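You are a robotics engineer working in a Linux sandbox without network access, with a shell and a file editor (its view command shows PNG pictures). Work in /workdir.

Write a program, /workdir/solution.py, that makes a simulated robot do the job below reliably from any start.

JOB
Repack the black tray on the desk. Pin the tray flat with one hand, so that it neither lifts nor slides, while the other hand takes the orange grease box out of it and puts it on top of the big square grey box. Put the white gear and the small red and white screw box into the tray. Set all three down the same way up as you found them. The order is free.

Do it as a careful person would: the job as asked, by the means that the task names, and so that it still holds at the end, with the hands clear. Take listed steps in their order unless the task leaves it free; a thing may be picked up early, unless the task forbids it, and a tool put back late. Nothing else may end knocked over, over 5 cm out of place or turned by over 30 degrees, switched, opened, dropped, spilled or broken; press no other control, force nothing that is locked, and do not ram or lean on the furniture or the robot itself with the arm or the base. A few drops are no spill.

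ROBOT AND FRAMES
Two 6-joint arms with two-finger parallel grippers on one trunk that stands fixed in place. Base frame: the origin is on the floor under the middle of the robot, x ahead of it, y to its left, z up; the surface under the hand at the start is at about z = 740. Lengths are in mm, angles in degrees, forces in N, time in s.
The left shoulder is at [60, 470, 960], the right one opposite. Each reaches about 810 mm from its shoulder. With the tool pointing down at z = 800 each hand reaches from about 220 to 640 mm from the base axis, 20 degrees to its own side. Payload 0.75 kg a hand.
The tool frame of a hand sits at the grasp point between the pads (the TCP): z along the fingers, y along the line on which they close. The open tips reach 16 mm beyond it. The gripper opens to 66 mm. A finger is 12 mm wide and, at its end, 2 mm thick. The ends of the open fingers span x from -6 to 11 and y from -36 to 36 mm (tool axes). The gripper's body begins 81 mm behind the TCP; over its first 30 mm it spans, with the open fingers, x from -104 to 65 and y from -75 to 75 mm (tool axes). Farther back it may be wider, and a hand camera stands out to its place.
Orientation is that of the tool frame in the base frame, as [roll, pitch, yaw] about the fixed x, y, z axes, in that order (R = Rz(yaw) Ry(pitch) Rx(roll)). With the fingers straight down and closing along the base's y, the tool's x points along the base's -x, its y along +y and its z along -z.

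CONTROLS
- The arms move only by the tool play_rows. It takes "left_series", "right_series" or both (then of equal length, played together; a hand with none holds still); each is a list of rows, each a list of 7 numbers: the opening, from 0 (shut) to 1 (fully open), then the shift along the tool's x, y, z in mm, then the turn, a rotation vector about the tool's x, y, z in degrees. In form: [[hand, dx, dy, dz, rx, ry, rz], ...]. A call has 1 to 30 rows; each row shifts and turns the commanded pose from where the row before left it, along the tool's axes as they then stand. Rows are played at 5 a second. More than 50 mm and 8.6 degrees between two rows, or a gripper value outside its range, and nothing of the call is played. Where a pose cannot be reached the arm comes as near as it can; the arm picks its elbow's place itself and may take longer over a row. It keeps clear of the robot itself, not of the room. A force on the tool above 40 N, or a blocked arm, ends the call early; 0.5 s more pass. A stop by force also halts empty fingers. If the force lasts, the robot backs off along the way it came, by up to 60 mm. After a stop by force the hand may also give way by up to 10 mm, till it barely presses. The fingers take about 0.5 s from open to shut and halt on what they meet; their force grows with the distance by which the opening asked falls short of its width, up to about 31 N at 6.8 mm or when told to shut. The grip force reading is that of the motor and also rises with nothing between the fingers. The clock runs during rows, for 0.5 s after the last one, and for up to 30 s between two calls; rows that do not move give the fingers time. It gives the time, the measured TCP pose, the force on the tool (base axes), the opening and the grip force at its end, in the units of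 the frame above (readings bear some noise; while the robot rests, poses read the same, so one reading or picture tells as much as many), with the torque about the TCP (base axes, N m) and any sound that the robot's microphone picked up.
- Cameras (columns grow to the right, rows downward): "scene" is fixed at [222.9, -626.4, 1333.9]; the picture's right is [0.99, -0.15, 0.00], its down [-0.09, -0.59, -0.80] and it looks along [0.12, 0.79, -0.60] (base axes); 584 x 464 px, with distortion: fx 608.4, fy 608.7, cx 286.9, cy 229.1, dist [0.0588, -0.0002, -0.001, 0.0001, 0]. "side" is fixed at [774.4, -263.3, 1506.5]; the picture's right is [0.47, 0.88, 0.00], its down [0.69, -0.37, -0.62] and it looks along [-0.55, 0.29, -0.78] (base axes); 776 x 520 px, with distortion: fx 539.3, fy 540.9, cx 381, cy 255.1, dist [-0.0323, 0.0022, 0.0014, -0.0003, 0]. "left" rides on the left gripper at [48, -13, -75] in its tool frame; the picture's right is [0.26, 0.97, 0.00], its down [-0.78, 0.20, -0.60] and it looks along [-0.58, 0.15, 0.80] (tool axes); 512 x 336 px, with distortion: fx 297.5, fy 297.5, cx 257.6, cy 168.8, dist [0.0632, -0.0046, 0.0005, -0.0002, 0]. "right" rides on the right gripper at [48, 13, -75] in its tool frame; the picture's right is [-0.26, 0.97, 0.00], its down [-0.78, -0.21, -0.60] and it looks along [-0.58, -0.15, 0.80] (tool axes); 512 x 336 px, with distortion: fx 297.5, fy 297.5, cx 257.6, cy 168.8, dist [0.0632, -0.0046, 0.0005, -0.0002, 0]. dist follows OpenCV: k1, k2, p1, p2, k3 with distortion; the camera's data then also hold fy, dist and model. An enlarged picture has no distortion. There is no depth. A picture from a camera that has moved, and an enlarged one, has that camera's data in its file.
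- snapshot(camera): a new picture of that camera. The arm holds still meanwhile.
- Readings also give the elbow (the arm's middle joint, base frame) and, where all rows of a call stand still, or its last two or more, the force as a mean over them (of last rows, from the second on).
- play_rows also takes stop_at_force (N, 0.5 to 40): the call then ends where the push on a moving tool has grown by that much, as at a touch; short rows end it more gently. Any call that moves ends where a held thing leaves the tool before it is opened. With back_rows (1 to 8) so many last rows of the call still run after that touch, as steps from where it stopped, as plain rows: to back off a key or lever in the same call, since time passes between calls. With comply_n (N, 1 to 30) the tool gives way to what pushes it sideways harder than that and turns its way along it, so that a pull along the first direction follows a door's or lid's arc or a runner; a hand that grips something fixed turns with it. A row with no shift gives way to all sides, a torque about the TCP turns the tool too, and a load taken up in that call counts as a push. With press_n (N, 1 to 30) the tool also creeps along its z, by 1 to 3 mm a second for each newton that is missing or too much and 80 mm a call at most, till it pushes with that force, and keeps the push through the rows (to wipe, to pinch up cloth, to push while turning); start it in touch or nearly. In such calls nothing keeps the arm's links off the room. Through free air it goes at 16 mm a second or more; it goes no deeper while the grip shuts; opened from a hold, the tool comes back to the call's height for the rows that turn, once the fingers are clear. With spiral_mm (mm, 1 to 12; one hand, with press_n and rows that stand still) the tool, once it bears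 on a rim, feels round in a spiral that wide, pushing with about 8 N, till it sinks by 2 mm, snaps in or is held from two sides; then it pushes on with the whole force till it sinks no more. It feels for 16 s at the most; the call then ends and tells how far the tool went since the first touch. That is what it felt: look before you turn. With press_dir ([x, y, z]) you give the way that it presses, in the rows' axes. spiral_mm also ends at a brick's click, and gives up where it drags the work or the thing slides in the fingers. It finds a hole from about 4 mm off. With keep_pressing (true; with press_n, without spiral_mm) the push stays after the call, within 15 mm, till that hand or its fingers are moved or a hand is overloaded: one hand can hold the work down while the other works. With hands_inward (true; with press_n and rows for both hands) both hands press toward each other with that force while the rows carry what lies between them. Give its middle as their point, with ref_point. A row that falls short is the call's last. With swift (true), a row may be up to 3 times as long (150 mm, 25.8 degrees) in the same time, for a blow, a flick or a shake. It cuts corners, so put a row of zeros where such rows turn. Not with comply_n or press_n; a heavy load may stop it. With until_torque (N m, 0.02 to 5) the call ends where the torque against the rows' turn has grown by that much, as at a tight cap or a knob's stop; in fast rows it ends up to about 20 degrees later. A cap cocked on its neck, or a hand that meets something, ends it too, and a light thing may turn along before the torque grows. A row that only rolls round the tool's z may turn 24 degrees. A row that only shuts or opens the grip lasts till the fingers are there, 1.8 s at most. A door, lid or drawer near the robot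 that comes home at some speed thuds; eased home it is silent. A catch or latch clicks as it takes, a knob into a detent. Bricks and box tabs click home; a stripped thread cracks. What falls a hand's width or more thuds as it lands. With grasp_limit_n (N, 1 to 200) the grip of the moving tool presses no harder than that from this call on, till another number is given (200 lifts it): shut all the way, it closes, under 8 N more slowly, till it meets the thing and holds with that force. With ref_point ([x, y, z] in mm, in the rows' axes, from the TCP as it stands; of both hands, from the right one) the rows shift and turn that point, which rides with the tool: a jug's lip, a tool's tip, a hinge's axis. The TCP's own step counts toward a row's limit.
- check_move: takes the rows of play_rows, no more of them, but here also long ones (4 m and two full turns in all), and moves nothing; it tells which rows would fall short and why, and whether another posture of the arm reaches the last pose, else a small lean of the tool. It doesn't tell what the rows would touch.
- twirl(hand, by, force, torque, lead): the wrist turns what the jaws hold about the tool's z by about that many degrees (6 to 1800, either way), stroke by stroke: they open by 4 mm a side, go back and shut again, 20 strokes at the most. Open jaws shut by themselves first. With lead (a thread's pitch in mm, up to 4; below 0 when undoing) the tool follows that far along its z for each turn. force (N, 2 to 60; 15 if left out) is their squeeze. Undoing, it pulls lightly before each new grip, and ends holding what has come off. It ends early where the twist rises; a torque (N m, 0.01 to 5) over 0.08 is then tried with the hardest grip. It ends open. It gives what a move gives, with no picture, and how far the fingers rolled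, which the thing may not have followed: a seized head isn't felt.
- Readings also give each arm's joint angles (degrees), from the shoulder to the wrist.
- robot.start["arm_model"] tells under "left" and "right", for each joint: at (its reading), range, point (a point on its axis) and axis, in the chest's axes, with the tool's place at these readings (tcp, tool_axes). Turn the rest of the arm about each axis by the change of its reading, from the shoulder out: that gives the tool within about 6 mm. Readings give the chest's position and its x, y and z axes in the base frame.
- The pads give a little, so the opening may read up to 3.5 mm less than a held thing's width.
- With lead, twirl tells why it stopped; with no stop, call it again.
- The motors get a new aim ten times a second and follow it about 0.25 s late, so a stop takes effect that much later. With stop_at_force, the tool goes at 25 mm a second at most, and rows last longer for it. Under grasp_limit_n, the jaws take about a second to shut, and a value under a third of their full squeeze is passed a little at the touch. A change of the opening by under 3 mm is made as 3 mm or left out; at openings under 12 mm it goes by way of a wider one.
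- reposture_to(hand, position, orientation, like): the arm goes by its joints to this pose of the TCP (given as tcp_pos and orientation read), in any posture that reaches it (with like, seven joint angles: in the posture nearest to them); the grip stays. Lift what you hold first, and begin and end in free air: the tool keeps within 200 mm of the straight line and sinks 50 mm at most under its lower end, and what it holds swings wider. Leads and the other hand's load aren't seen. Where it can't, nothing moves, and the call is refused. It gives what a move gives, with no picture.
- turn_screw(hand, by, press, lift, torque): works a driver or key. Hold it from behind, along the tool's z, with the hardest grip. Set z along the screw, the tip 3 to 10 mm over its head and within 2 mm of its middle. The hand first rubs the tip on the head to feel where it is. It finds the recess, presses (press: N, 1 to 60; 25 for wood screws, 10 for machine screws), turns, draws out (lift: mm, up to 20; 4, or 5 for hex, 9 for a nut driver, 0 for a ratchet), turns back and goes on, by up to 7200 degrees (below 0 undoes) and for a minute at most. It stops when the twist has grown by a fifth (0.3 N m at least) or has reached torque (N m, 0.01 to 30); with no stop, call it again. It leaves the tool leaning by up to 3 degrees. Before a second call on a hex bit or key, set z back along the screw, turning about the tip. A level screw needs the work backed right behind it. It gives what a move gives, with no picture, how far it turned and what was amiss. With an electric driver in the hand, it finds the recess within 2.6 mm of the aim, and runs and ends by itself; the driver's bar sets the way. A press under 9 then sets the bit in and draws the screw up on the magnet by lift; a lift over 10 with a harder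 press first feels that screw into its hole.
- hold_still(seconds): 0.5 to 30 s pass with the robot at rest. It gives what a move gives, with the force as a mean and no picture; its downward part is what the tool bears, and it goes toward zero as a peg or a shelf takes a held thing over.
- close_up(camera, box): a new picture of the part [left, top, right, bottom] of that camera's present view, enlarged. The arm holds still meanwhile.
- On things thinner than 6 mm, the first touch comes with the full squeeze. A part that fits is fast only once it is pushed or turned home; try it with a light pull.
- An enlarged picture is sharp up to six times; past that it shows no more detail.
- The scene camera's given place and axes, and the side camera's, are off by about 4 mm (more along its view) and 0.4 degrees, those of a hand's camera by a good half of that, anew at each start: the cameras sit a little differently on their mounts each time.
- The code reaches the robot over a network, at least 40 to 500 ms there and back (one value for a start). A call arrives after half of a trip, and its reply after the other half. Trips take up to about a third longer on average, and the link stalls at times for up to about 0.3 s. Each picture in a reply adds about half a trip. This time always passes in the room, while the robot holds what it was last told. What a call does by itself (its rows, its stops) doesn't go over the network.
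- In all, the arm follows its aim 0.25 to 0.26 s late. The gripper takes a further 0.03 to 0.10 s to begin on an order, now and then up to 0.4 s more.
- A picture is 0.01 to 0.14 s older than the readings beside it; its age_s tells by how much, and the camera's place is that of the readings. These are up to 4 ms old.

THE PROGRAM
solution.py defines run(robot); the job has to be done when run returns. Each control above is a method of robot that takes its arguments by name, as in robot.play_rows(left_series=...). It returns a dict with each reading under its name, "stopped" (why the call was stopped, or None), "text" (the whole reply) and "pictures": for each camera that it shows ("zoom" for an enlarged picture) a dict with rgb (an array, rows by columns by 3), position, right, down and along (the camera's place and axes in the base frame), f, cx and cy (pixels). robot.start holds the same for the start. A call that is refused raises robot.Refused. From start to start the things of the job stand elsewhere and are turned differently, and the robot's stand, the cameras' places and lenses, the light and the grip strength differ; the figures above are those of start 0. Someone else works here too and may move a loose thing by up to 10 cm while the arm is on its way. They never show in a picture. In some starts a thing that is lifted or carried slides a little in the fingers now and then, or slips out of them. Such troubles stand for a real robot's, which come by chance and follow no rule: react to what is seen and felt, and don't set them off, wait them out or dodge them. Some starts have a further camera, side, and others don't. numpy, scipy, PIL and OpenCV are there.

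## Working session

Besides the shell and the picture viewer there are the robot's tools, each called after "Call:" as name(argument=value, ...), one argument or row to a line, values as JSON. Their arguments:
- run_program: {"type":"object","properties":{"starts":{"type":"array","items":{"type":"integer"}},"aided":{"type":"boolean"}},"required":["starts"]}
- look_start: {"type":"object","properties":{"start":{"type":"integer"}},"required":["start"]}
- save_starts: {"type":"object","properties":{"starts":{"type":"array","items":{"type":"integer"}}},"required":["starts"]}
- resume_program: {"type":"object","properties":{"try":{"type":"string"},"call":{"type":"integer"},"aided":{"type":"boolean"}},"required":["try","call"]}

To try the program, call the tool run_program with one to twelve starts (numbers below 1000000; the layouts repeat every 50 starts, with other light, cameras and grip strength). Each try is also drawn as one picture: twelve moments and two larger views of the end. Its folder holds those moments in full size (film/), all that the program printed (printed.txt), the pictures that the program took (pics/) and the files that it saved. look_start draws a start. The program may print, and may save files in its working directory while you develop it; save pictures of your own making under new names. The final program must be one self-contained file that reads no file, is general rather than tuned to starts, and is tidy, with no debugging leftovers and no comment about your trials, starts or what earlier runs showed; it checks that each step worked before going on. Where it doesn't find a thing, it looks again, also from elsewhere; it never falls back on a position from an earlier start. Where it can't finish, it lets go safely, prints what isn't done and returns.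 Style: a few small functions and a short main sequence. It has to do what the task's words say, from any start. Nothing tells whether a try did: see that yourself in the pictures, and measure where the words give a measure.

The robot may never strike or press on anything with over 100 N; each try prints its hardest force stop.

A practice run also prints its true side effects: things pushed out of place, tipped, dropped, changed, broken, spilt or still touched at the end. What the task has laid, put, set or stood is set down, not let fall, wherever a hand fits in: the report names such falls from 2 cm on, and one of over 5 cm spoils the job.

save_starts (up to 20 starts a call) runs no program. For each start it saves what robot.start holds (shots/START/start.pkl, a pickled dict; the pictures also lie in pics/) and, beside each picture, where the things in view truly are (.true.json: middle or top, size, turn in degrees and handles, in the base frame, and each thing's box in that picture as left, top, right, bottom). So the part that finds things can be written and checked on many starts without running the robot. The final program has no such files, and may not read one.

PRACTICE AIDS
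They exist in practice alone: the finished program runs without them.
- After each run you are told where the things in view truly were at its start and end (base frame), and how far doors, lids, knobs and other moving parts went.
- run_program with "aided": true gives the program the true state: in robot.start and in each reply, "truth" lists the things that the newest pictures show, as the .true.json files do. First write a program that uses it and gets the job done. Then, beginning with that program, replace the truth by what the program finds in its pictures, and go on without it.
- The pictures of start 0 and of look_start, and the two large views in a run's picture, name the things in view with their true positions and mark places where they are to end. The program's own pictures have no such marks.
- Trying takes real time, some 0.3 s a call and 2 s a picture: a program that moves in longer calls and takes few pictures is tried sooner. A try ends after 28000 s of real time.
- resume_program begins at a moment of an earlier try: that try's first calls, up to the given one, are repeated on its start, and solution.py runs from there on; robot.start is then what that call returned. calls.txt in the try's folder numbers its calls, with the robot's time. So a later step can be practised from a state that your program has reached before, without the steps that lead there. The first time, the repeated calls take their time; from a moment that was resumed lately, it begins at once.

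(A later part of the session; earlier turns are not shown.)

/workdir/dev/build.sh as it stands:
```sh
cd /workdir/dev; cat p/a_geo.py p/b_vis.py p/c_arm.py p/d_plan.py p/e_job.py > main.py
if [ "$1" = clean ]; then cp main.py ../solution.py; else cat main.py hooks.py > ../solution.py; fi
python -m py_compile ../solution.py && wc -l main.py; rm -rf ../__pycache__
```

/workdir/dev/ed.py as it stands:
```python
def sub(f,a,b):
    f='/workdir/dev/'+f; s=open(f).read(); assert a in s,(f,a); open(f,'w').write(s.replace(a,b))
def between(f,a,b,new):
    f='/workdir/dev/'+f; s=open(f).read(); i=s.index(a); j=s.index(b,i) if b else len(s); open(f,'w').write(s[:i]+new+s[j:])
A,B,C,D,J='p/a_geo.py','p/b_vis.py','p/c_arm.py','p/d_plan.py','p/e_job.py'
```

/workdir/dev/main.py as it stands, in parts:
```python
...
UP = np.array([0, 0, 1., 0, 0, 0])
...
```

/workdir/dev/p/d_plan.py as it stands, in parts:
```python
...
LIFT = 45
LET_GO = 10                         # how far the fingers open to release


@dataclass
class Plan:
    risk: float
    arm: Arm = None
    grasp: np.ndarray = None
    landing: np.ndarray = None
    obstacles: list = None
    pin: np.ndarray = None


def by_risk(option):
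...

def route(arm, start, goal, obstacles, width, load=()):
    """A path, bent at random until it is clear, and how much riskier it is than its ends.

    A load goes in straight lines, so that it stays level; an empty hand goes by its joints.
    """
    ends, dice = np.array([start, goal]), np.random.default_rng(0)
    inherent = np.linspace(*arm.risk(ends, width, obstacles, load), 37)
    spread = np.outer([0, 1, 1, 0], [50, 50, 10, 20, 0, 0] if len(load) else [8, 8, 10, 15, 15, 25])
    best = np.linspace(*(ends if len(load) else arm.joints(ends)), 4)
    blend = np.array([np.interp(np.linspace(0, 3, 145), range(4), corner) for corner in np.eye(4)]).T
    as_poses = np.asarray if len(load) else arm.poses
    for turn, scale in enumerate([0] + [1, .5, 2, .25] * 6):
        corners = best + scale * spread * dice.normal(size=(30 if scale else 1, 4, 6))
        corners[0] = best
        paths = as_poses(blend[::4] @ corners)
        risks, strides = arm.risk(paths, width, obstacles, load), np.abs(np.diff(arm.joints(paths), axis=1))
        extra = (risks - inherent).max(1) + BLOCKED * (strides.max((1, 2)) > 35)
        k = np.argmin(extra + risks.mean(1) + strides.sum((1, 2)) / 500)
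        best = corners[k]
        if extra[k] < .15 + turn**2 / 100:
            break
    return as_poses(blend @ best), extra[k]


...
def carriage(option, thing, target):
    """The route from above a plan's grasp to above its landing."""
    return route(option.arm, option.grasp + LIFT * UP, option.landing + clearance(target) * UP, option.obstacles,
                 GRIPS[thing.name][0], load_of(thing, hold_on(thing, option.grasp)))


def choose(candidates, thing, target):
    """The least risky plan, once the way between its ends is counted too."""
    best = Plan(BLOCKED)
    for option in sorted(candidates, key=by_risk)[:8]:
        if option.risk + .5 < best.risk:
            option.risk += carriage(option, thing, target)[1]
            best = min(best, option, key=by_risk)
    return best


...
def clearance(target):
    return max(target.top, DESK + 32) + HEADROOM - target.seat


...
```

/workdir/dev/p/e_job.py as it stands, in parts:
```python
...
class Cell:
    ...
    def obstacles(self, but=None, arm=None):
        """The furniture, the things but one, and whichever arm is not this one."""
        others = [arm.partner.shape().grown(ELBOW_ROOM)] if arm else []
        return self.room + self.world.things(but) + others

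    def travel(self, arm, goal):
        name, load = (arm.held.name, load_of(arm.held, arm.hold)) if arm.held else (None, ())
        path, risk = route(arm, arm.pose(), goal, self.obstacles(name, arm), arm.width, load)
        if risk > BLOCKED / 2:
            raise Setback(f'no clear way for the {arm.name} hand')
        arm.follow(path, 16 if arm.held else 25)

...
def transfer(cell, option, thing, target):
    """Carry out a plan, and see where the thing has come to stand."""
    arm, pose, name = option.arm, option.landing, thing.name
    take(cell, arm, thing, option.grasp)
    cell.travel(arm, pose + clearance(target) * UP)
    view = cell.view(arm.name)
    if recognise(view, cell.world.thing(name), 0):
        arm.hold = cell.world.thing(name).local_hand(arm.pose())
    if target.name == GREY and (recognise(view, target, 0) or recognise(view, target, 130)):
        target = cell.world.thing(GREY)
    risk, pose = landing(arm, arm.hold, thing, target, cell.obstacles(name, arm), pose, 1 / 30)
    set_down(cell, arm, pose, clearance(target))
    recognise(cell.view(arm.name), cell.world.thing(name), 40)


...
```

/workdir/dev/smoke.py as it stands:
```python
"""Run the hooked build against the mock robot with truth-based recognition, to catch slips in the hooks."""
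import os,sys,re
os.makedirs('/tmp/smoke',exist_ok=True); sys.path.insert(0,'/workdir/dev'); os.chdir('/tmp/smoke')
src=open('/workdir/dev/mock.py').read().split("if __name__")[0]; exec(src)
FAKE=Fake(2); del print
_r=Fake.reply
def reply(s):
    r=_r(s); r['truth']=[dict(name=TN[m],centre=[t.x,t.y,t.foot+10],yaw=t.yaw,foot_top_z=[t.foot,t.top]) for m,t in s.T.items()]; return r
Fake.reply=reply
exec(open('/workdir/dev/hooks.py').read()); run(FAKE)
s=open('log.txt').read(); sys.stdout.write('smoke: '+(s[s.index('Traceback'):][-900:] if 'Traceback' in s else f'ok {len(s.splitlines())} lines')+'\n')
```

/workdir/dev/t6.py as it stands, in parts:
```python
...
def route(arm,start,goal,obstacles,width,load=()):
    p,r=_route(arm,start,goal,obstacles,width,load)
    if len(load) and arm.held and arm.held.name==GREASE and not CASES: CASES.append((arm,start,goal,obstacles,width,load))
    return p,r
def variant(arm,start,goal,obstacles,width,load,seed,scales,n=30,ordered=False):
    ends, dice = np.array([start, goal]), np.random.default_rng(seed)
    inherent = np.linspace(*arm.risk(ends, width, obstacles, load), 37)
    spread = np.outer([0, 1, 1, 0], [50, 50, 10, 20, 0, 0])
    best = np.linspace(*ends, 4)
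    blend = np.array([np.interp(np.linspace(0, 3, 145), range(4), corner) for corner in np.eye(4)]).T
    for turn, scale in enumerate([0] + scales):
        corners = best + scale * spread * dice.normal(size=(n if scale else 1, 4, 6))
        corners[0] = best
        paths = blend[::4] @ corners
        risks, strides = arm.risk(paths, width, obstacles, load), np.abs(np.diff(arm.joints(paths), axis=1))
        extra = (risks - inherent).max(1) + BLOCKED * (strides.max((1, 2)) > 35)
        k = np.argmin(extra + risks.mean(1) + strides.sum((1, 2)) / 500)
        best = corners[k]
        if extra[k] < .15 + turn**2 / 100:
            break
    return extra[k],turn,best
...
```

```bash
cd /workdir/dev; cat > e3.py <<'EOF'
from ed import *
sub(D,"""    pin: np.ndarray = None
""","""    pin: np.ndarray = None
    path: np.ndarray = None
""")
sub(D,"LET_GO = 10                         # how far the fingers open to release\n","LET_GO = 10                         # how far the fingers open to release\nDICE = np.random.default_rng(0)\n")
sub(D,"def route(arm, start, goal, obstacles, width, load=()):","def route(arm, start, goal, obstacles, width, load=(), like=None):")
sub(D,"    ends, dice = np.array([start, goal]), np.random.default_rng(0)\n","    ends = np.array([start, goal])\n")
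sub(D,"dice.normal","DICE.normal")
sub(D,"""    blend = np.array([np.interp""","""    if like is not None:
        best[1:3] = like[48], like[96]
    blend = np.array([np.interp""")
sub(D,"""            option.risk += carriage(option, thing, target)[1]
""","""            option.path, extra = carriage(option, thing, target)
            option.risk += extra
""")
sub(D,"[0] + [1, .5, 2, .25] * 6","[0] + [1, .5, 1, .25] * 5")
sub(J,"def travel(self, arm, goal):","def travel(self, arm, goal, like=None):")
sub(J,"self.obstacles(name, arm), arm.width, load)","self.obstacles(name, arm), arm.width, load, like)")
sub(J,"    cell.travel(arm, pose + clearance(target) * UP)\n","    cell.travel(arm, pose + clearance(target) * UP, option.path)\n")
EOF
python e3.py; sh build.sh; export OMP_NUM_THREADS=1 OPENBLAS_NUM_THREADS=1; python mock.py 5 0 13 45 10 | cut -c1-260; python smoke.py
```

```text
1131 main.py
 5 ok  | l 9.0 [-0 -20 21]>22 pin[-79 -5 159 -49 -41] | r 0.7 [36 0 0]>120 | l 1.4 [-60 0 21]>-0 | r 1.0 [71 0 0]>90 | l 2.8 [-30 0 28]>-45 | 227s 106c 28p cpu24 e49 62 room2:4(l#39@516 106 843 23 -13 21) room3:3(l#39@370 190 831 -5 -3 21)
 0 ok  | l 7.8 [-0 -20 14]>-29 pin[-80 -63 -16 26 56] | l 1.6 [-38 0 28]>15 | r 1.0 [94 0 0]>120 | l 2.3 [-30 0 28]>-60 | 179s 85c 23p cpu13 e47 64 
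13 ok  | l 5.0 [-181 -15 -14]>-174 pin[-41 -82 -21 50 0] | l 1.9 [-105 0 14]>29 | l 2.3 [-69 -0 28]>-46 | 147s 67c 18p cpu7 e55 38 room2:4(l#24@547 183 778 -181 -15 -14)
45 ok  | l 4.7 [0 0 7]>-7 pin[-77 12 130 -60 0] | l 2.5 [32 0 -14]>-90 | l 2.4 [-57 0 28]>-45 | 146s 69c 18p cpu9 e46 60 
10 ok  | l 4.4 [0 0 14]>75 pin[-83 -85 46 -26 56] | l 1.6 [-1 0 -7]>-90 | l 2.0 [-59 0 21]>-60 | 150s 69c 19p cpu13 e54 73 
smoke: ok 113 lines
```

Call:
run_program(
  starts=[150,155,159,168,175,182,184,197,163,177],
  aided=true,
)

```text
start 150: the program ran to its end; ended at 413 s after 189 calls; force stops 1, the hardest at 40 N; side effects: none; picture: runs/021_start150/film.png
truly, at the start (base frame, mm): tool tray middle [540.0, 67.0, 756.0], turned -90.0 degrees; grease box middle [530.0, 5.0, 761.0], turned -90.0 degrees; hotend box middle [317.0, 184.0, 760.0], turned 16.0 degrees; printed gear middle [346.0, -185.0, 753.0], turned -116.0 degrees; tool tray top [540.0, 67.0, 744.0], turned -90.0 degrees; screw box middle [318.0, -84.0, 755.0], turned 142.0 degrees; printer door middle [475.0, 360.0, 1046.0], turned to -0.0 degrees (shut 0.0, open 115.0); bodkin middle [500.0, -64.0, 747.0], turned 5.0 degrees; printer stop button middle [474.0, 355.0, 821.0], slid to -0.0 (shut 0.0, open 3.0); printer start button middle [474.0, 395.0, 821.0], slid to -0.0 (shut 0.0, open 3.0); ruler middle [580.0, -105.0, 745.0], turned -86.0 degrees; printer model dial middle [463.0, 460.0, 818.0], turned to -60.0 degrees (shut -60.0, open 60.0); build plate middle [644.0, 375.0, 916.0], turned -90.0 degrees; desk vise crank middle [660.0, -374.0, 933.0], turned to 0.0 degrees (shut 0.0, open 360.0); decanter middle [735.0, 26.0, 999.0], turned -75.0 degrees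; printer heated bed middle [677.0, 375.0, 908.0], slid to -0.0 (shut 0.0, open 252.0)
truly, at the end (base frame, mm): tool tray middle [538.0, 64.0, 756.0], turned -90.0 degrees; grease box middle [314.0, 182.0, 797.0], turned -29.0 degrees; hotend box middle [317.0, 184.0, 760.0], turned 15.0 degrees; printed gear middle [532.0, 18.0, 754.0], turned 177.0 degrees; tool tray top [538.0, 64.0, 744.0], turned -90.0 degrees; screw box middle [532.0, 87.0, 756.0], turned -166.0 degrees; printer door middle [475.0, 360.0, 1046.0], turned to -0.0 degrees (shut 0.0, open 115.0); printer model dial middle [463.0, 460.0, 818.0], turned to -60.0 degrees (shut -60.0, open 60.0); printer power switch middle [469.0, 525.0, 819.0], turned to -18.0 degrees (shut -18.0, open 18.0); build plate middle [644.0, 375.0, 916.0], turned -90.0 degrees
truly, parts that move: printer door turns from 0 (shut) to 115 (open) degrees: -0 at the start, -0 to -0 on the way, -0 at the end; printer stop button slides from 0 (shut) to 3 (open) mm: -0 at the start, -0 to -0 on the way, -0 at the end; printer start button slides from 0 (shut) to 3 (open) mm: -0 at the start, -0 to -0 on the way, -0 at the end; printer model dial turns from -60 (shut) to 60 (open) degrees: -60 at the start, -60 to -60 on the way, -60 at the end; desk vise crank turns from 0 (shut) to 360 (open) degrees: 0 at the start, 0 to 0 on the way, 0 at the end; printer heated bed slides from 0 (shut) to 252 (open) mm: -0 at the start, -0 to -0 on the way, -0 at the end; printer power switch turns from -18 (shut) to 18 (open) degrees: -18 at the start, -18 to -18 on the way, -18 at the end; left drawer unit top drawer slides from 0 (shut) to 413 (open) mm: 0 at the start, 0 to 0 on the way, 0 at the end
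the grease box is not under the left hand
the fingers missed the gear
stopped in row 1 (left hand): the force on the tool passed its limit at 40 N (the readings are from after the stop); the commanded pose is now the measured one
the fingers missed the gear

start 155: the program ran to its end; ended at 410 s after 226 calls; force stops 0; side effects: none; picture: runs/021_start155/film.png
truly, at the start (base frame, mm): tool tray middle [540.0, 67.0, 756.0], turned -90.0 degrees; grease box middle [530.0, 5.0, 761.0], turned -90.0 degrees; hotend box middle [339.0, 222.0, 760.0], turned 157.0 degrees; printed gear middle [354.0, -190.0, 753.0], turned -139.0 degrees; tool tray top [540.0, 67.0, 744.0], turned -90.0 degrees; screw box middle [308.0, -99.0, 755.0], turned -144.0 degrees; printer door middle [475.0, 360.0, 1046.0], turned to 0.0 degrees (shut 0.0, open 115.0); bodkin middle [500.0, -64.0, 747.0], turned 5.0 degrees; printer stop button middle [474.0, 355.0, 821.0], slid to -0.0 (shut 0.0, open 3.0); printer start button middle [474.0, 395.0, 821.0], slid to -0.0 (shut 0.0, open 3.0); feeder fourth feed button middle [558.0, 240.0, 1331.0], slid to -0.0 (shut 0.0, open 3.0); feeder third feed button middle [558.0, 280.0, 1331.0], slid to -0.0 (shut 0.0, open 3.0); ruler middle [580.0, -105.0, 745.0], turned -86.0 degrees; feeder second feed button middle [558.0, 320.0, 1331.0], slid to -0.0 (shut 0.0, open 3.0); printer model dial middle [463.0, 460.0, 818.0], turned to -60.0 degrees (shut -60.0, open 60.0); feeder first feed button middle [558.0, 360.0, 1331.0], slid to -0.0 (shut 0.0, open 3.0)
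truly, at the end (base frame, mm): tool tray middle [542.0, 67.0, 756.0], turned -90.0 degrees; grease box middle [347.0, 226.0, 797.0], turned -68.0 degrees; hotend box middle [341.0, 220.0, 760.0], turned 157.0 degrees; printed gear middle [536.0, 7.0, 754.0], turned 117.0 degrees; tool tray top [542.0, 67.0, 744.0], turned -90.0 degrees; screw box middle [533.0, 92.0, 756.0], turned 15.0 degrees; printer door middle [475.0, 360.0, 1046.0], turned to 0.0 degrees (shut 0.0, open 115.0); printer stop button middle [474.0, 355.0, 821.0], slid to -0.0 (shut 0.0, open 3.0); printer start button middle [474.0, 395.0, 821.0], slid to -0.0 (shut 0.0, open 3.0); printer model dial middle [463.0, 460.0, 818.0], turned to -60.0 degrees (shut -60.0, open 60.0); printer power switch middle [469.0, 525.0, 819.0], turned to -18.0 degrees (shut -18.0, open 18.0); build plate middle [644.0, 375.0, 916.0], turned -90.0 degrees; feeder second feed button middle [558.0, 320.0, 1331.0], slid to -0.0 (shut 0.0, open 3.0); feeder third feed button middle [558.0, 280.0, 1331.0], slid to -0.0 (shut 0.0, open 3.0); feeder first feed button middle [558.0, 360.0, 1331.0], slid to -0.0 (shut 0.0, open 3.0); feeder fourth feed button middle [558.0, 240.0, 1331.0], slid to -0.0 (shut 0.0, open 3.0)
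truly, parts that move: printer door turns from 0 (shut) to 115 (open) degrees: 0 at the start, 0 to 0 on the way, 0 at the end; printer stop button slides from 0 (shut) to 3 (open) mm: -0 at the start, -0 to -0 on the way, -0 at the end; printer start button slides from 0 (shut) to 3 (open) mm: -0 at the start, -0 to -0 on the way, -0 at the end; feeder fourth feed button slides from 0 (shut) to 3 (open) mm: -0 at the start, -0 to -0 on the way, -0 at the end; feeder third feed button slides from 0 (shut) to 3 (open) mm: -0 at the start, -0 to -0 on the way, -0 at the end; feeder second feed button slides from 0 (shut) to 3 (open) mm: -0 at the start, -0 to -0 on the way, -0 at the end; printer model dial turns from -60 (shut) to 60 (open) degrees: -60 at the start, -60 to -60 on the way, -60 at the end; feeder first feed button slides from 0 (shut) to 3 (open) mm: -0 at the start, -0 to -0 on the way, -0 at the end
stopped in row 9 (left hand): the held thing left the tool; the commanded pose is now the measured one
stopped in row 8 (right hand): the held thing left the tool; the commanded pose is now the measured one
stopped in row 8 (right hand): the held thing left the tool; the commanded pose is now the measured one
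stopped in row 9 (left hand): the held thing left the tool; the commanded pose is now the measured one

start 159: the program ran to its end; ended at 347 s after 178 calls; force stops 0; side effects: none; picture: runs/021_start159/film.png
truly, at the start (base frame, mm): tool tray middle [540.0, 67.0, 756.0], turned -90.0 degrees; grease box middle [530.0, 5.0, 761.0], turned -90.0 degrees; hotend box middle [331.0, 140.0, 760.0], turned 145.0 degrees; printed gear middle [452.0, -166.0, 753.0], turned 54.0 degrees; tool tray top [540.0, 67.0, 744.0], turned -90.0 degrees; screw box middle [307.0, -83.0, 755.0], turned 29.0 degrees; printer door middle [475.0, 360.0, 1046.0], turned to 0.0 degrees (shut 0.0, open 115.0); printer stop button middle [473.0, 355.0, 821.0], slid to -0.0 (shut 0.0, open 3.0); bodkin middle [500.0, -64.0, 747.0], turned 5.0 degrees; printer start button middle [473.0, 395.0, 821.0], slid to -0.0 (shut 0.0, open 3.0); build plate middle [644.0, 375.0, 916.0], turned -90.0 degrees; decanter middle [735.0, 26.0, 999.0], turned -75.0 degrees; printer model dial middle [463.0, 460.0, 818.0], turned to -60.0 degrees (shut -60.0, open 60.0); ruler middle [580.0, -105.0, 745.0], turned -86.0 degrees; printer heated bed middle [677.0, 375.0, 908.0], slid to -0.0 (shut 0.0, open 252.0); whisky glass middle [699.0, -4.0, 799.0], turned -90.0 degrees
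truly, at the end (base frame, mm): tool tray middle [537.0, 63.0, 756.0], turned -90.0 degrees; grease box middle [331.0, 140.0, 797.0], turned -80.0 degrees; hotend box middle [333.0, 137.0, 760.0], turned 145.0 degrees; printed gear middle [515.0, 27.0, 754.0], turned 86.0 degrees; tool tray top [537.0, 63.0, 744.0], turned -90.0 degrees; screw box middle [533.0, 101.0, 756.0], turned 15.0 degrees; printer door middle [475.0, 360.0, 1046.0], turned to 0.0 degrees (shut 0.0, open 115.0); printer stop button middle [473.0, 355.0, 821.0], slid to -0.0 (shut 0.0, open 3.0); printer start button middle [473.0, 395.0, 821.0], slid to -0.0 (shut 0.0, open 3.0); printer model dial middle [463.0, 460.0, 818.0], turned to -60.0 degrees (shut -60.0, open 60.0); printer power switch middle [469.0, 525.0, 819.0], turned to -18.0 degrees (shut -18.0, open 18.0); build plate middle [644.0, 375.0, 916.0], turned -90.0 degrees; feeder second feed button middle [558.0, 320.0, 1331.0], slid to -0.0 (shut 0.0, open 3.0); feeder third feed button middle [558.0, 280.0, 1331.0], slid to -0.0 (shut 0.0, open 3.0); feeder first feed button middle [558.0, 360.0, 1331.0], slid to -0.0 (shut 0.0, open 3.0); feeder fourth feed button middle [558.0, 240.0, 1331.0], slid to -0.0 (shut 0.0, open 3.0)
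truly, parts that move: printer door turns from 0 (shut) to 115 (open) degrees: 0 at the start, 0 to 0 on the way, 0 at the end; printer stop button slides from 0 (shut) to 3 (open) mm: -0 at the start, -0 to -0 on the way, -0 at the end; printer start button slides from 0 (shut) to 3 (open) mm: -0 at the start, -0 to -0 on the way, -0 at the end; printer model dial turns from -60 (shut) to 60 (open) degrees: -60 at the start, -60 to -60 on the way, -60 at the end; printer heated bed slides from 0 (shut) to 252 (open) mm: -0 at the start, -0 to -0 on the way, -0 at the end; printer power switch turns from -18 (shut) to 18 (open) degrees: -18 at the start, -18 to -18 on the way, -18 at the end; desk vise crank turns from 0 (shut) to 360 (open) degrees: 0 at the start, 0 to 0 on the way, 0 at the end; feeder second feed button slides from 0 (shut) to 3 (open) mm: -0 at the start, -0 to -0 on the way, -0 at the end
the grease box is not under the left hand

start 168: the program ran to its end; ended at 288 s after 159 calls; force stops 0; side effects: none; picture: runs/021_start168/film.png
truly, at the start (base frame, mm): tool tray middle [540.0, 67.0, 756.0], turned -90.0 degrees; grease box middle [530.0, 5.0, 761.0], turned -90.0 degrees; hotend box middle [329.0, 91.0, 760.0], turned -131.0 degrees; printed gear middle [430.0, -198.0, 753.0], turned -122.0 degrees; tool tray top [540.0, 67.0, 744.0], turned -90.0 degrees; screw box middle [331.0, -91.0, 755.0], turned 156.0 degrees; printer door middle [475.0, 360.0, 1046.0], turned to 0.0 degrees (shut 0.0, open 115.0); bodkin middle [500.0, -64.0, 747.0], turned 5.0 degrees; ruler middle [580.0, -105.0, 745.0], turned -86.0 degrees; printer model dial middle [463.0, 460.0, 818.0], turned to -60.0 degrees (shut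 -60.0, open 60.0); build plate middle [644.0, 375.0, 916.0], turned -90.0 degrees; decanter middle [735.0, 26.0, 999.0], turned -75.0 degrees; desk vise crank middle [660.0, -374.0, 933.0], turned to 0.0 degrees (shut 0.0, open 360.0); feeder fourth feed button middle [558.0, 240.0, 1331.0], slid to -0.0 (shut 0.0, open 3.0); decanter stopper middle [735.0, 28.0, 1104.0], turned -75.0 degrees; feeder third feed button middle [558.0, 280.0, 1331.0], slid to -0.0 (shut 0.0, open 3.0)
truly, at the end (base frame, mm): tool tray middle [541.0, 63.0, 756.0], turned -90.0 degrees; grease box middle [323.0, 88.0, 797.0], turned -86.0 degrees; hotend box middle [330.0, 91.0, 760.0], turned -131.0 degrees; printed gear middle [508.0, 24.0, 754.0], turned -79.0 degrees; tool tray top [541.0, 63.0, 744.0], turned -90.0 degrees; screw box middle [534.0, 97.0, 756.0], turned -167.0 degrees; printer door middle [475.0, 360.0, 1046.0], turned to 0.0 degrees (shut 0.0, open 115.0); printer stop button middle [474.0, 355.0, 821.0], slid to -0.0 (shut 0.0, open 3.0); printer start button middle [474.0, 395.0, 821.0], slid to -0.0 (shut 0.0, open 3.0); printer model dial middle [463.0, 460.0, 818.0], turned to -60.0 degrees (shut -60.0, open 60.0); printer power switch middle [469.0, 525.0, 819.0], turned to -18.0 degrees (shut -18.0, open 18.0); build plate middle [644.0, 375.0, 916.0], turned -90.0 degrees; feeder second feed button middle [558.0, 320.0, 1331.0], slid to -0.0 (shut 0.0, open 3.0); feeder third feed button middle [558.0, 280.0, 1331.0], slid to -0.0 (shut 0.0, open 3.0); feeder first feed button middle [558.0, 360.0, 1331.0], slid to -0.0 (shut 0.0, open 3.0); feeder fourth feed button middle [558.0, 240.0, 1331.0], slid to -0.0 (shut 0.0, open 3.0)
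truly, parts that move: printer door turns from 0 (shut) to 115 (open) degrees: 0 at the start, 0 to 0 on the way, 0 at the end; printer model dial turns from -60 (shut) to 60 (open) degrees: -60 at the start, -60 to -60 on the way, -60 at the end; desk vise crank turns from 0 (shut) to 360 (open) degrees: 0 at the start, 0 to 0 on the way, 0 at the end; feeder fourth feed button slides from 0 (shut) to 3 (open) mm: -0 at the start, -0 to -0 on the way, -0 at the end; feeder third feed button slides from 0 (shut) to 3 (open) mm: -0 at the start, -0 to -0 on the way, -0 at the end; feeder second feed button slides from 0 (shut) to 3 (open) mm: -0 at the start, -0 to -0 on the way, -0 at the end; feeder first feed button slides from 0 (shut) to 3 (open) mm: -0 at the start, -0 to -0 on the way, -0 at the end; salt lamp button slides from 0 (shut) to 3 (open) mm: -0 at the start, -0 to -0 on the way, -0 at the end
the grease box is not under the left hand
stopped in row 9 (left hand): the held thing left the tool; the commanded pose is now the measured one

start 175: the program ran to its end; ended at 259 s after 145 calls; force stops 0; side effects: none; picture: runs/021_start175/film.png
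truly, at the start (base frame, mm): tool tray middle [540.0, 67.0, 756.0], turned -90.0 degrees; grease box middle [530.0, 5.0, 761.0], turned -90.0 degrees; hotend box middle [361.0, 88.0, 760.0], turned -91.0 degrees; printed gear middle [402.0, -140.0, 753.0], turned 55.0 degrees; tool tray top [540.0, 67.0, 744.0], turned -90.0 degrees; screw box middle [299.0, -82.0, 755.0], turned 114.0 degrees; printer door middle [475.0, 360.0, 1046.0], turned to 0.0 degrees (shut 0.0, open 115.0); printer stop button middle [474.0, 355.0, 821.0], slid to -0.0 (shut 0.0, open 3.0); bodkin middle [500.0, -64.0, 747.0], turned 5.0 degrees; printer start button middle [474.0, 395.0, 821.0], slid to -0.0 (shut 0.0, open 3.0); decanter middle [735.0, 26.0, 999.0], turned -75.0 degrees; build plate middle [644.0, 375.0, 916.0], turned -90.0 degrees; ruler middle [580.0, -105.0, 745.0], turned -86.0 degrees; whisky glass middle [699.0, -4.0, 799.0], turned -90.0 degrees; printer model dial middle [463.0, 460.0, 818.0], turned to -60.0 degrees (shut -60.0, open 60.0); whisky stand middle [735.0, 26.0, 822.0], turned -90.0 degrees
truly, at the end (base frame, mm): tool tray middle [541.0, 63.0, 756.0], turned -91.0 degrees; grease box middle [363.0, 83.0, 797.0], turned -46.0 degrees; hotend box middle [362.0, 87.0, 760.0], turned -91.0 degrees; printed gear middle [535.0, 17.0, 754.0], turned 56.0 degrees; tool tray top [541.0, 63.0, 744.0], turned -91.0 degrees; screw box middle [535.0, 92.0, 756.0], turned -165.0 degrees; printer door middle [475.0, 360.0, 1046.0], turned to 0.0 degrees (shut 0.0, open 115.0); printer stop button middle [474.0, 355.0, 821.0], slid to -0.0 (shut 0.0, open 3.0); printer start button middle [474.0, 395.0, 821.0], slid to -0.0 (shut 0.0, open 3.0); printer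 model dial middle [463.0, 460.0, 818.0], turned to -60.0 degrees (shut -60.0, open 60.0); printer power switch middle [469.0, 525.0, 819.0], turned to -18.0 degrees (shut -18.0, open 18.0); build plate middle [644.0, 375.0, 916.0], turned -90.0 degrees; feeder second feed button middle [558.0, 320.0, 1331.0], slid to -0.0 (shut 0.0, open 3.0); feeder third feed button middle [558.0, 280.0, 1331.0], slid to -0.0 (shut 0.0, open 3.0); feeder first feed button middle [558.0, 360.0, 1331.0], slid to -0.0 (shut 0.0, open 3.0); feeder fourth feed button middle [558.0, 240.0, 1331.0], slid to -0.0 (shut 0.0, open 3.0)
truly, parts that move: printer door turns from 0 (shut) to 115 (open) degrees: 0 at the start, 0 to 0 on the way, 0 at the end; printer stop button slides from 0 (shut) to 3 (open) mm: -0 at the start, -0 to -0 on the way, -0 at the end; printer start button slides from 0 (shut) to 3 (open) mm: -0 at the start, -0 to -0 on the way, -0 at the end; printer model dial turns from -60 (shut) to 60 (open) degrees: -60 at the start, -60 to -60 on the way, -60 at the end; desk vise crank turns from 0 (shut) to 360 (open) degrees: 0 at the start, 0 to 0 on the way, 0 at the end; feeder second feed button slides from 0 (shut) to 3 (open) mm: -0 at the start, -0 to -0 on the way, -0 at the end; feeder third feed button slides from 0 (shut) to 3 (open) mm: -0 at the start, -0 to -0 on the way, -0 at the end; feeder first feed button slides from 0 (shut) to 3 (open) mm: -0 at the start, -0 to -0 on the way, -0 at the end
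the fingers missed the gear
the fingers missed the gear

start 182: the program ran to its end; ended at 284 s after 143 calls; force stops 0; side effects: none; picture: runs/021_start182/film.png
truly, at the start (base frame, mm): tool tray middle [540.0, 67.0, 756.0], turned -90.0 degrees; grease box middle [530.0, 5.0, 761.0], turned -90.0 degrees; hotend box middle [338.0, 158.0, 760.0], turned -169.0 degrees; printed gear middle [407.0, -196.0, 753.0], turned 180.0 degrees; tool tray top [540.0, 67.0, 744.0], turned -90.0 degrees; screw box middle [382.0, -75.0, 755.0], turned 95.0 degrees; desk vise crank middle [660.0, -374.0, 933.0], turned to 0.0 degrees (shut 0.0, open 360.0); bodkin middle [500.0, -64.0, 747.0], turned 5.0 degrees; ruler middle [580.0, -105.0, 745.0], turned -86.0 degrees; printer door middle [475.0, 360.0, 1046.0], turned to 0.0 degrees (shut 0.0, open 115.0); desk vise middle [667.0, -415.0, 845.0], turned 10.0 degrees; plush cat middle [437.0, -611.0, 853.0], turned -90.0 degrees; printer stop button middle [474.0, 355.0, 821.0], slid to -0.0 (shut 0.0, open 3.0); salt lamp button middle [772.0, -175.0, 749.0], slid to -0.0 (shut 0.0, open 3.0); whisky glass middle [699.0, -4.0, 799.0], turned -90.0 degrees; salt lamp middle [815.0, -176.0, 834.0], turned -90.0 degrees
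truly, at the end (base frame, mm): tool tray middle [540.0, 65.0, 756.0], turned -90.0 degrees; grease box middle [339.0, 155.0, 797.0], turned -33.0 degrees; hotend box middle [338.0, 158.0, 760.0], turned -169.0 degrees; printed gear middle [547.0, 12.0, 754.0], turned 162.0 degrees; tool tray top [540.0, 65.0, 744.0], turned -90.0 degrees; screw box middle [533.0, 99.0, 756.0], turned -166.0 degrees; printer door middle [475.0, 360.0, 1046.0], turned to 0.0 degrees (shut 0.0, open 115.0); printer stop button middle [474.0, 355.0, 821.0], slid to -0.0 (shut 0.0, open 3.0); printer start button middle [474.0, 395.0, 821.0], slid to -0.0 (shut 0.0, open 3.0); printer model dial middle [463.0, 460.0, 818.0], turned to -60.0 degrees (shut -60.0, open 60.0); printer power switch middle [469.0, 525.0, 819.0], turned to -18.0 degrees (shut -18.0, open 18.0); build plate middle [644.0, 375.0, 916.0], turned -90.0 degrees; feeder second feed button middle [558.0, 320.0, 1331.0], slid to -0.0 (shut 0.0, open 3.0); feeder third feed button middle [558.0, 280.0, 1331.0], slid to -0.0 (shut 0.0, open 3.0); feeder first feed button middle [558.0, 360.0, 1331.0], slid to -0.0 (shut 0.0, open 3.0); feeder fourth feed button middle [558.0, 240.0, 1331.0], slid to -0.0 (shut 0.0, open 3.0)
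truly, parts that move: desk vise crank turns from 0 (shut) to 360 (open) degrees: 0 at the start, 0 to 0 on the way, 0 at the end; printer door turns from 0 (shut) to 115 (open) degrees: 0 at the start, 0 to 0 on the way, 0 at the end; printer stop button slides from 0 (shut) to 3 (open) mm: -0 at the start, -0 to -0 on the way, -0 at the end; salt lamp button slides from 0 (shut) to 3 (open) mm: -0 at the start, -0 to -0 on the way, -0 at the end; printer model dial turns from -60 (shut) to 60 (open) degrees: -60 at the start, -60 to -60 on the way, -60 at the end; printer power switch turns from -18 (shut) to 18 (open) degrees: -18 at the start, -18 to -18 on the way, -18 at the end; feeder second feed button slides from 0 (shut) to 3 (open) mm: -0 at the start, -0 to -0 on the way, -0 at the end; feeder third feed button slides from 0 (shut) to 3 (open) mm: -0 at the start, -0 to -0 on the way, -0 at the end
stopped in row 3 (left hand): the held thing left the tool; the commanded pose is now the measured one

start 184: the program ran to its end; ended at 200 s after 114 calls; force stops 0; side effects: none; picture: runs/021_start184/film.png
truly, at the start (base frame, mm): tool tray middle [540.0, 67.0, 756.0], turned -90.0 degrees; grease box middle [530.0, 5.0, 761.0], turned -90.0 degrees; hotend box middle [331.0, 41.0, 760.0], turned -107.0 degrees; printed gear middle [452.0, -181.0, 753.0], turned -37.0 degrees; tool tray top [540.0, 67.0, 744.0], turned -90.0 degrees; screw box middle [342.0, -106.0, 755.0], turned 107.0 degrees; printer door middle [475.0, 360.0, 1046.0], turned to 0.0 degrees (shut 0.0, open 115.0); bodkin middle [500.0, -64.0, 747.0], turned 5.0 degrees; desk vise crank middle [660.0, -374.0, 933.0], turned to 0.0 degrees (shut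 0.0, open 360.0); ruler middle [580.0, -105.0, 745.0], turned -86.0 degrees; desk vise cam lever middle [676.0, -407.0, 904.0], turned to -0.0 degrees (shut 0.0, open 70.0); plush cat middle [437.0, -611.0, 853.0], turned -90.0 degrees; filament tube middle [650.0, 168.0, 1297.0]; printer model dial middle [463.0, 460.0, 818.0], turned to -60.0 degrees (shut -60.0, open 60.0); build plate middle [644.0, 375.0, 916.0], turned -90.0 degrees; decanter stopper middle [735.0, 28.0, 1104.0], turned -75.0 degrees
truly, at the end (base frame, mm): tool tray middle [535.0, 69.0, 756.0], turned -91.0 degrees; grease box middle [324.0, 40.0, 797.0], turned -62.0 degrees; hotend box middle [331.0, 41.0, 760.0], turned -107.0 degrees; printed gear middle [520.0, 28.0, 754.0], turned -35.0 degrees; tool tray top [535.0, 69.0, 744.0], turned -91.0 degrees; screw box middle [529.0, 94.0, 756.0], turned -167.0 degrees; printer door middle [475.0, 360.0, 1046.0], turned to 0.0 degrees (shut 0.0, open 115.0); printer model dial middle [463.0, 460.0, 818.0], turned to -60.0 degrees (shut -60.0, open 60.0); printer power switch middle [469.0, 525.0, 819.0], turned to -18.0 degrees (shut -18.0, open 18.0)
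truly, parts that move: printer door turns from 0 (shut) to 115 (open) degrees: 0 at the start, 0 to 0 on the way, 0 at the end; desk vise crank turns from 0 (shut) to 360 (open) degrees: 0 at the start, 0 to 0 on the way, 0 at the end; desk vise cam lever turns from 0 (shut) to 70 (open) degrees: -0 at the start, -0 to -0 on the way, -0 at the end; printer model dial turns from -60 (shut) to 60 (open) degrees: -60 at the start, -60 to -60 on the way, -60 at the end; printer power switch turns from -18 (shut) to 18 (open) degrees: -18 at the start, -18 to -18 on the way, -18 at the end; salt lamp button slides from 0 (shut) to 3 (open) mm: -0 at the start, -0 to -0 on the way, -0 at the end; printer stop button slides from 0 (shut) to 3 (open) mm: -0 at the start, -0 to -0 on the way, -0 at the end; printer start button slides from 0 (shut) to 3 (open) mm: -0 at the start, -0 to -0 on the way, -0 at the end

start 197: the program ran to its end; ended at 307 s after 144 calls; force stops 0; side effects: none; picture: runs/021_start197/film.png
truly, at the start (base frame, mm): tool tray middle [520.0, 65.0, 756.0], turned 1.0 degrees; grease box middle [582.0, 56.0, 761.0], turned 1.0 degrees; hotend box middle [324.0, 82.0, 760.0], turned 14.0 degrees; printed gear middle [368.0, -176.0, 753.0], turned -15.0 degrees; tool tray top [520.0, 65.0, 744.0], turned 1.0 degrees; screw box middle [342.0, -95.0, 755.0], turned -98.0 degrees; printer door middle [475.0, 360.0, 1046.0], turned to 0.0 degrees (shut 0.0, open 115.0); printer stop button middle [474.0, 355.0, 821.0], slid to -0.0 (shut 0.0, open 3.0); printer start button middle [474.0, 395.0, 821.0], slid to -0.0 (shut 0.0, open 3.0); bodkin middle [500.0, -64.0, 747.0], turned 5.0 degrees; build plate middle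 [644.0, 375.0, 916.0], turned -90.0 degrees; printer model dial middle [463.0, 460.0, 818.0], turned to -60.0 degrees (shut -60.0, open 60.0); desk vise crank middle [660.0, -374.0, 933.0], turned to 0.0 degrees (shut 0.0, open 360.0); decanter middle [735.0, 26.0, 999.0], turned -75.0 degrees; printer heated bed middle [677.0, 375.0, 908.0], slid to -0.0 (shut 0.0, open 252.0); ruler middle [580.0, -105.0, 745.0], turned -86.0 degrees
truly, at the end (base frame, mm): tool tray middle [518.0, 64.0, 756.0], turned 1.0 degrees; grease box middle [325.0, 82.0, 797.0], turned -30.0 degrees; hotend box middle [325.0, 81.0, 760.0], turned 14.0 degrees; printed gear middle [500.0, 32.0, 754.0], turned 12.0 degrees; tool tray top [518.0, 64.0, 744.0], turned 1.0 degrees; screw box middle [498.0, 85.0, 756.0], turned 15.0 degrees; printer door middle [475.0, 360.0, 1046.0], turned to 0.0 degrees (shut 0.0, open 115.0); printer stop button middle [474.0, 355.0, 821.0], slid to -0.0 (shut 0.0, open 3.0); printer start button middle [474.0, 395.0, 821.0], slid to -0.0 (shut 0.0, open 3.0); printer model dial middle [463.0, 460.0, 818.0], turned to -60.0 degrees (shut -60.0, open 60.0); printer power switch middle [469.0, 525.0, 819.0], turned to -18.0 degrees (shut -18.0, open 18.0); build plate middle [644.0, 375.0, 916.0], turned -90.0 degrees
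truly, parts that move: printer door turns from 0 (shut) to 115 (open) degrees: 0 at the start, 0 to 0 on the way, 0 at the end; printer stop button slides from 0 (shut) to 3 (open) mm: -0 at the start, -0 to -0 on the way, -0 at the end; printer start button slides from 0 (shut) to 3 (open) mm: -0 at the start, -0 to -0 on the way, -0 at the end; printer model dial turns from -60 (shut) to 60 (open) degrees: -60 at the start, -60 to -60 on the way, -60 at the end; desk vise crank turns from 0 (shut) to 360 (open) degrees: 0 at the start, 0 to 0 on the way, 0 at the end; printer heated bed slides from 0 (shut) to 252 (open) mm: -0 at the start, -0 to -0 on the way, -0 at the end; desk vise cam lever turns from 0 (shut) to 70 (open) degrees: -0 at the start, -0 to -0 on the way, -0 at the end; salt lamp button slides from 0 (shut) to 3 (open) mm: -0 at the start, -0 to -0 on the way, -0 at the end
the grease box is not under the left hand
no way to move the gear

start 163: the program ran to its end; ended at 182 s after 93 calls; force stops 0; side effects: none; picture: runs/021_start163/film.png
truly, at the start (base frame, mm): tool tray middle [540.0, 124.0, 756.0], turned 89.0 degrees; grease box middle [551.0, 186.0, 761.0], turned 89.0 degrees; hotend box middle [373.0, 87.0, 760.0], turned -174.0 degrees; printed gear middle [324.0, -119.0, 753.0], turned 111.0 degrees; tool tray top [540.0, 124.0, 744.0], turned 89.0 degrees; screw box middle [378.0, -30.0, 755.0], turned -105.0 degrees; printer door middle [475.0, 410.0, 1046.0], turned to 0.0 degrees (shut 0.0, open 115.0); bodkin middle [500.0, -14.0, 747.0], turned 5.0 degrees; printer model dial middle [463.0, 510.0, 818.0], turned to -60.0 degrees (shut -60.0, open 60.0); build plate middle [644.0,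 425.0, 916.0], turned -90.0 degrees; ruler middle [580.0, -55.0, 745.0], turned -86.0 degrees; filament tube middle [650.0, 218.0, 1297.0]; desk vise crank middle [660.0, -324.0, 933.0], turned to 0.0 degrees (shut 0.0, open 360.0); printer heated bed middle [677.0, 425.0, 908.0], slid to -0.0 (shut 0.0, open 252.0); decanter stopper middle [735.0, 78.0, 1104.0], turned -75.0 degrees; decanter middle [735.0, 76.0, 999.0], turned -75.0 degrees
truly, at the end (base frame, mm): tool tray middle [540.0, 122.0, 756.0], turned 89.0 degrees; grease box middle [377.0, 83.0, 797.0], turned 96.0 degrees; hotend box middle [373.0, 87.0, 760.0], turned -174.0 degrees; printed gear middle [581.0, 72.0, 754.0], turned 129.0 degrees; tool tray top [540.0, 122.0, 744.0], turned 89.0 degrees; screw box middle [531.0, 149.0, 756.0], turned 29.0 degrees; printer door middle [475.0, 410.0, 1046.0], turned to 0.0 degrees (shut 0.0, open 115.0)
truly, parts that move: printer door turns from 0 (shut) to 115 (open) degrees: 0 at the start, 0 to 0 on the way, 0 at the end; printer model dial turns from -60 (shut) to 60 (open) degrees: -60 at the start, -60 to -60 on the way, -60 at the end; desk vise crank turns from 0 (shut) to 360 (open) degrees: 0 at the start, 0 to 0 on the way, 0 at the end; printer heated bed slides from 0 (shut) to 252 (open) mm: -0 at the start, -0 to -0 on the way, -0 at the end; printer power switch turns from -18 (shut) to 18 (open) degrees: -18 at the start, -18 to -18 on the way, -18 at the end; desk vise cam lever turns from 0 (shut) to 70 (open) degrees: -0 at the start, -0 to -0 on the way, -0 at the end; salt lamp button slides from 0 (shut) to 3 (open) mm: -0 at the start, -0 to -0 on the way, -0 at the end

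start 177: the program ran to its end; ended at 332 s after 147 calls; force stops 0; side effects: none; picture: runs/021_start177/film.png
truly, at the start (base frame, mm): tool tray middle [459.0, 106.0, 756.0], turned 1.0 degrees; grease box middle [521.0, 97.0, 761.0], turned 1.0 degrees; hotend box middle [266.0, 131.0, 760.0], turned -94.0 degrees; printed gear middle [282.0, -145.0, 753.0], turned 85.0 degrees; tool tray top [459.0, 106.0, 744.0], turned 1.0 degrees; screw box middle [285.0, -46.0, 755.0], turned 161.0 degrees; printer door middle [425.0, 410.0, 1046.0], turned to 0.0 degrees (shut 0.0, open 115.0); printer stop button middle [423.0, 405.0, 821.0], slid to -0.0 (shut 0.0, open 3.0); printer start button middle [423.0, 445.0, 821.0], slid to -0.0 (shut 0.0, open 3.0); bodkin middle [450.0, -14.0, 747.0], turned 5.0 degrees; build plate middle [594.0, 425.0, 916.0], turned -90.0 degrees; ruler middle [530.0, -55.0, 745.0], turned -86.0 degrees; desk vise crank middle [610.0, -324.0, 933.0], turned to 0.0 degrees (shut 0.0, open 360.0); decanter middle [685.0, 76.0, 999.0], turned -75.0 degrees; printer heated bed middle [627.0, 425.0, 908.0], slid to -0.0 (shut 0.0, open 252.0); printer model dial middle [413.0, 510.0, 818.0], turned to -60.0 degrees (shut -60.0, open 60.0)
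truly, at the end (base frame, mm): tool tray middle [458.0, 101.0, 756.0], turned 1.0 degrees; grease box middle [272.0, 132.0, 797.0], turned -49.0 degrees; hotend box middle [267.0, 130.0, 760.0], turned -94.0 degrees; printed gear middle [491.0, 64.0, 754.0], turned 177.0 degrees; tool tray top [458.0, 101.0, 744.0], turned 1.0 degrees; screw box middle [439.0, 128.0, 756.0], turned -163.0 degrees; printer door middle [425.0, 410.0, 1046.0], turned to 0.0 degrees (shut 0.0, open 115.0); plush cat middle [387.0, -561.0, 853.0], turned -90.0 degrees
truly, parts that move: printer door turns from 0 (shut) to 115 (open) degrees: 0 at the start, 0 to 0 on the way, 0 at the end; printer stop button slides from 0 (shut) to 3 (open) mm: -0 at the start, -0 to -0 on the way, -0 at the end; printer start button slides from 0 (shut) to 3 (open) mm: -0 at the start, -0 to -0 on the way, -0 at the end; desk vise crank turns from 0 (shut) to 360 (open) degrees: 0 at the start, 0 to 0 on the way, 0 at the end; printer heated bed slides from 0 (shut) to 252 (open) mm: -0 at the start, -0 to -0 on the way, -0 at the end; printer model dial turns from -60 (shut) to 60 (open) degrees: -60 at the start, -60 to -60 on the way, -60 at the end; desk vise cam lever turns from 0 (shut) to 70 (open) degrees: -0 at the start, -0 to -0 on the way, -0 at the end; salt lamp button slides from 0 (shut) to 3 (open) mm: -0 at the start, -0 to -0 on the way, -0 at the end
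the fingers do not get down beside the grease box
```

```bash
cd /workdir/dev; python summ.py 021
```

```text
021_start150 ['189', '406'] h0/0 dz-2 p0/0 h1/0 dz-3 p1/0 t1/0 s1/0 u3/0 | NO 3:sc-grea 4:sc-gear 5:sc-tray 14:le-grea 18:sc-grea 27:ri-tray 32:le-grey 49:sc-scre 51:sc-grea 54:sc-tray 55:sc-tray 64:sc-scre 66:sc-grea 69:sc-tray 70:sc-tray 79:sc-scre 81:sc-grea 84:sc-tray 85:sc-tray 96:sc-scre 98:sc-grea 100:sc-gear 101:sc-tray 102:sc-tray
   20 PRINT the grease box is not under the left hand
   129 PRINT the fingers missed the gear
   145 STOPPED stopped in row 1 (left hand): the force on the tool passed its limit at 40 N 
   160 PRINT the fingers missed the gear
021_start155 ['226', '408'] h0/0 dz-5 p0/0 h1/0 dz-0 p1/0 t1/0 s1/0 u1/0 | NO 7:le-tray 24:le-grey 30:sc-grey 40:sc-grey 55:sc-grey 77:sc-grey
   26 STOPPED stopped in row 9 (left hand): the held thing left the tool
   91 STOPPED stopped in row 8 (right hand): the held thing left the tool
   110 STOPPED stopped in row 8 (right hand): the held thing left the tool
   149 STOPPED stopped in row 9 (left hand): the held thing left the tool
021_start159 ['178', '347'] h0/0 dz0 p1/0 h1/0 dz-1 p1/0 t1/0 s1/0 u6/0 | NO 11:le-grea 15:sc-grea 19:si-grea 23:le-grea 25:sc-grea 28:le-grea 30:sc-grea 33:ri-grea 44:le-grey 47:ri-grey
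   20 PRINT the grease box is not under the left hand
021_start163 ['93', '182'] h0/0 dz-3 p0/0 t1/0 s1/0 u2/0 | NO 
021_start168 ['159', '288'] h0/0 dz-4 p1/0 h3/0 dz5 p3/0 t4/0 s4/0 u4/0 | NO 11:le-grea 15:sc-grea 22:ri-grea
   19 PRINT the grease box is not under the left hand
   85 STOPPED stopped in row 9 (left hand): the held thing left the tool
021_start175 ['145', '257'] h0/0 dz-2 p1/0 t1/0 s1/0 u3/-1 | NO 51:sc-gear
   101 PRINT the fingers missed the gear
   117 PRINT the fingers missed the gear
021_start177 ['147', '331'] h0/0 dz-7 p0/0 h2/0 dz-5 p1/0 t2/0 s2/0 u4/0 | NO 25:le-grey
   23 PRINT the fingers do not get down beside the grease box
021_start182 ['143', '284'] h0/0 dz-4 p0/0 t1/0 s1/0 u2/0 | NO 5:sc-tray 6:si-tray 7:sc-tray 8:si-tray 36:sc-scre 38:sc-grea 40:sc-gear 41:sc-tray 42:sc-tray 44:si-scre 46:si-grea 49:si-tray 50:si-tray 51:le-grey 62:sc-scre 64:sc-grea 67:sc-tray 68:sc-tray 70:si-scre 72:si-grea 73:si-tray 74:si-tray 75:le-grey
   108 STOPPED stopped in row 3 (left hand): the held thing left the tool
021_start184 ['114', '200'] h0/0 dz-2 p0/0 t0/0 s0/0 u2/0 | NO 14:le-grey 27:ri-grey
021_start197 ['144', '307'] h0/0 dz0 p0/0 h2/0 dz9 p1/0 t1/0 s1/0 u2/0 | NO 11:le-grea 21:ri-tray 44:ri-grey
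   19 PRINT the grease box is not under the left hand
   118 PRINT no way to move the gear
```

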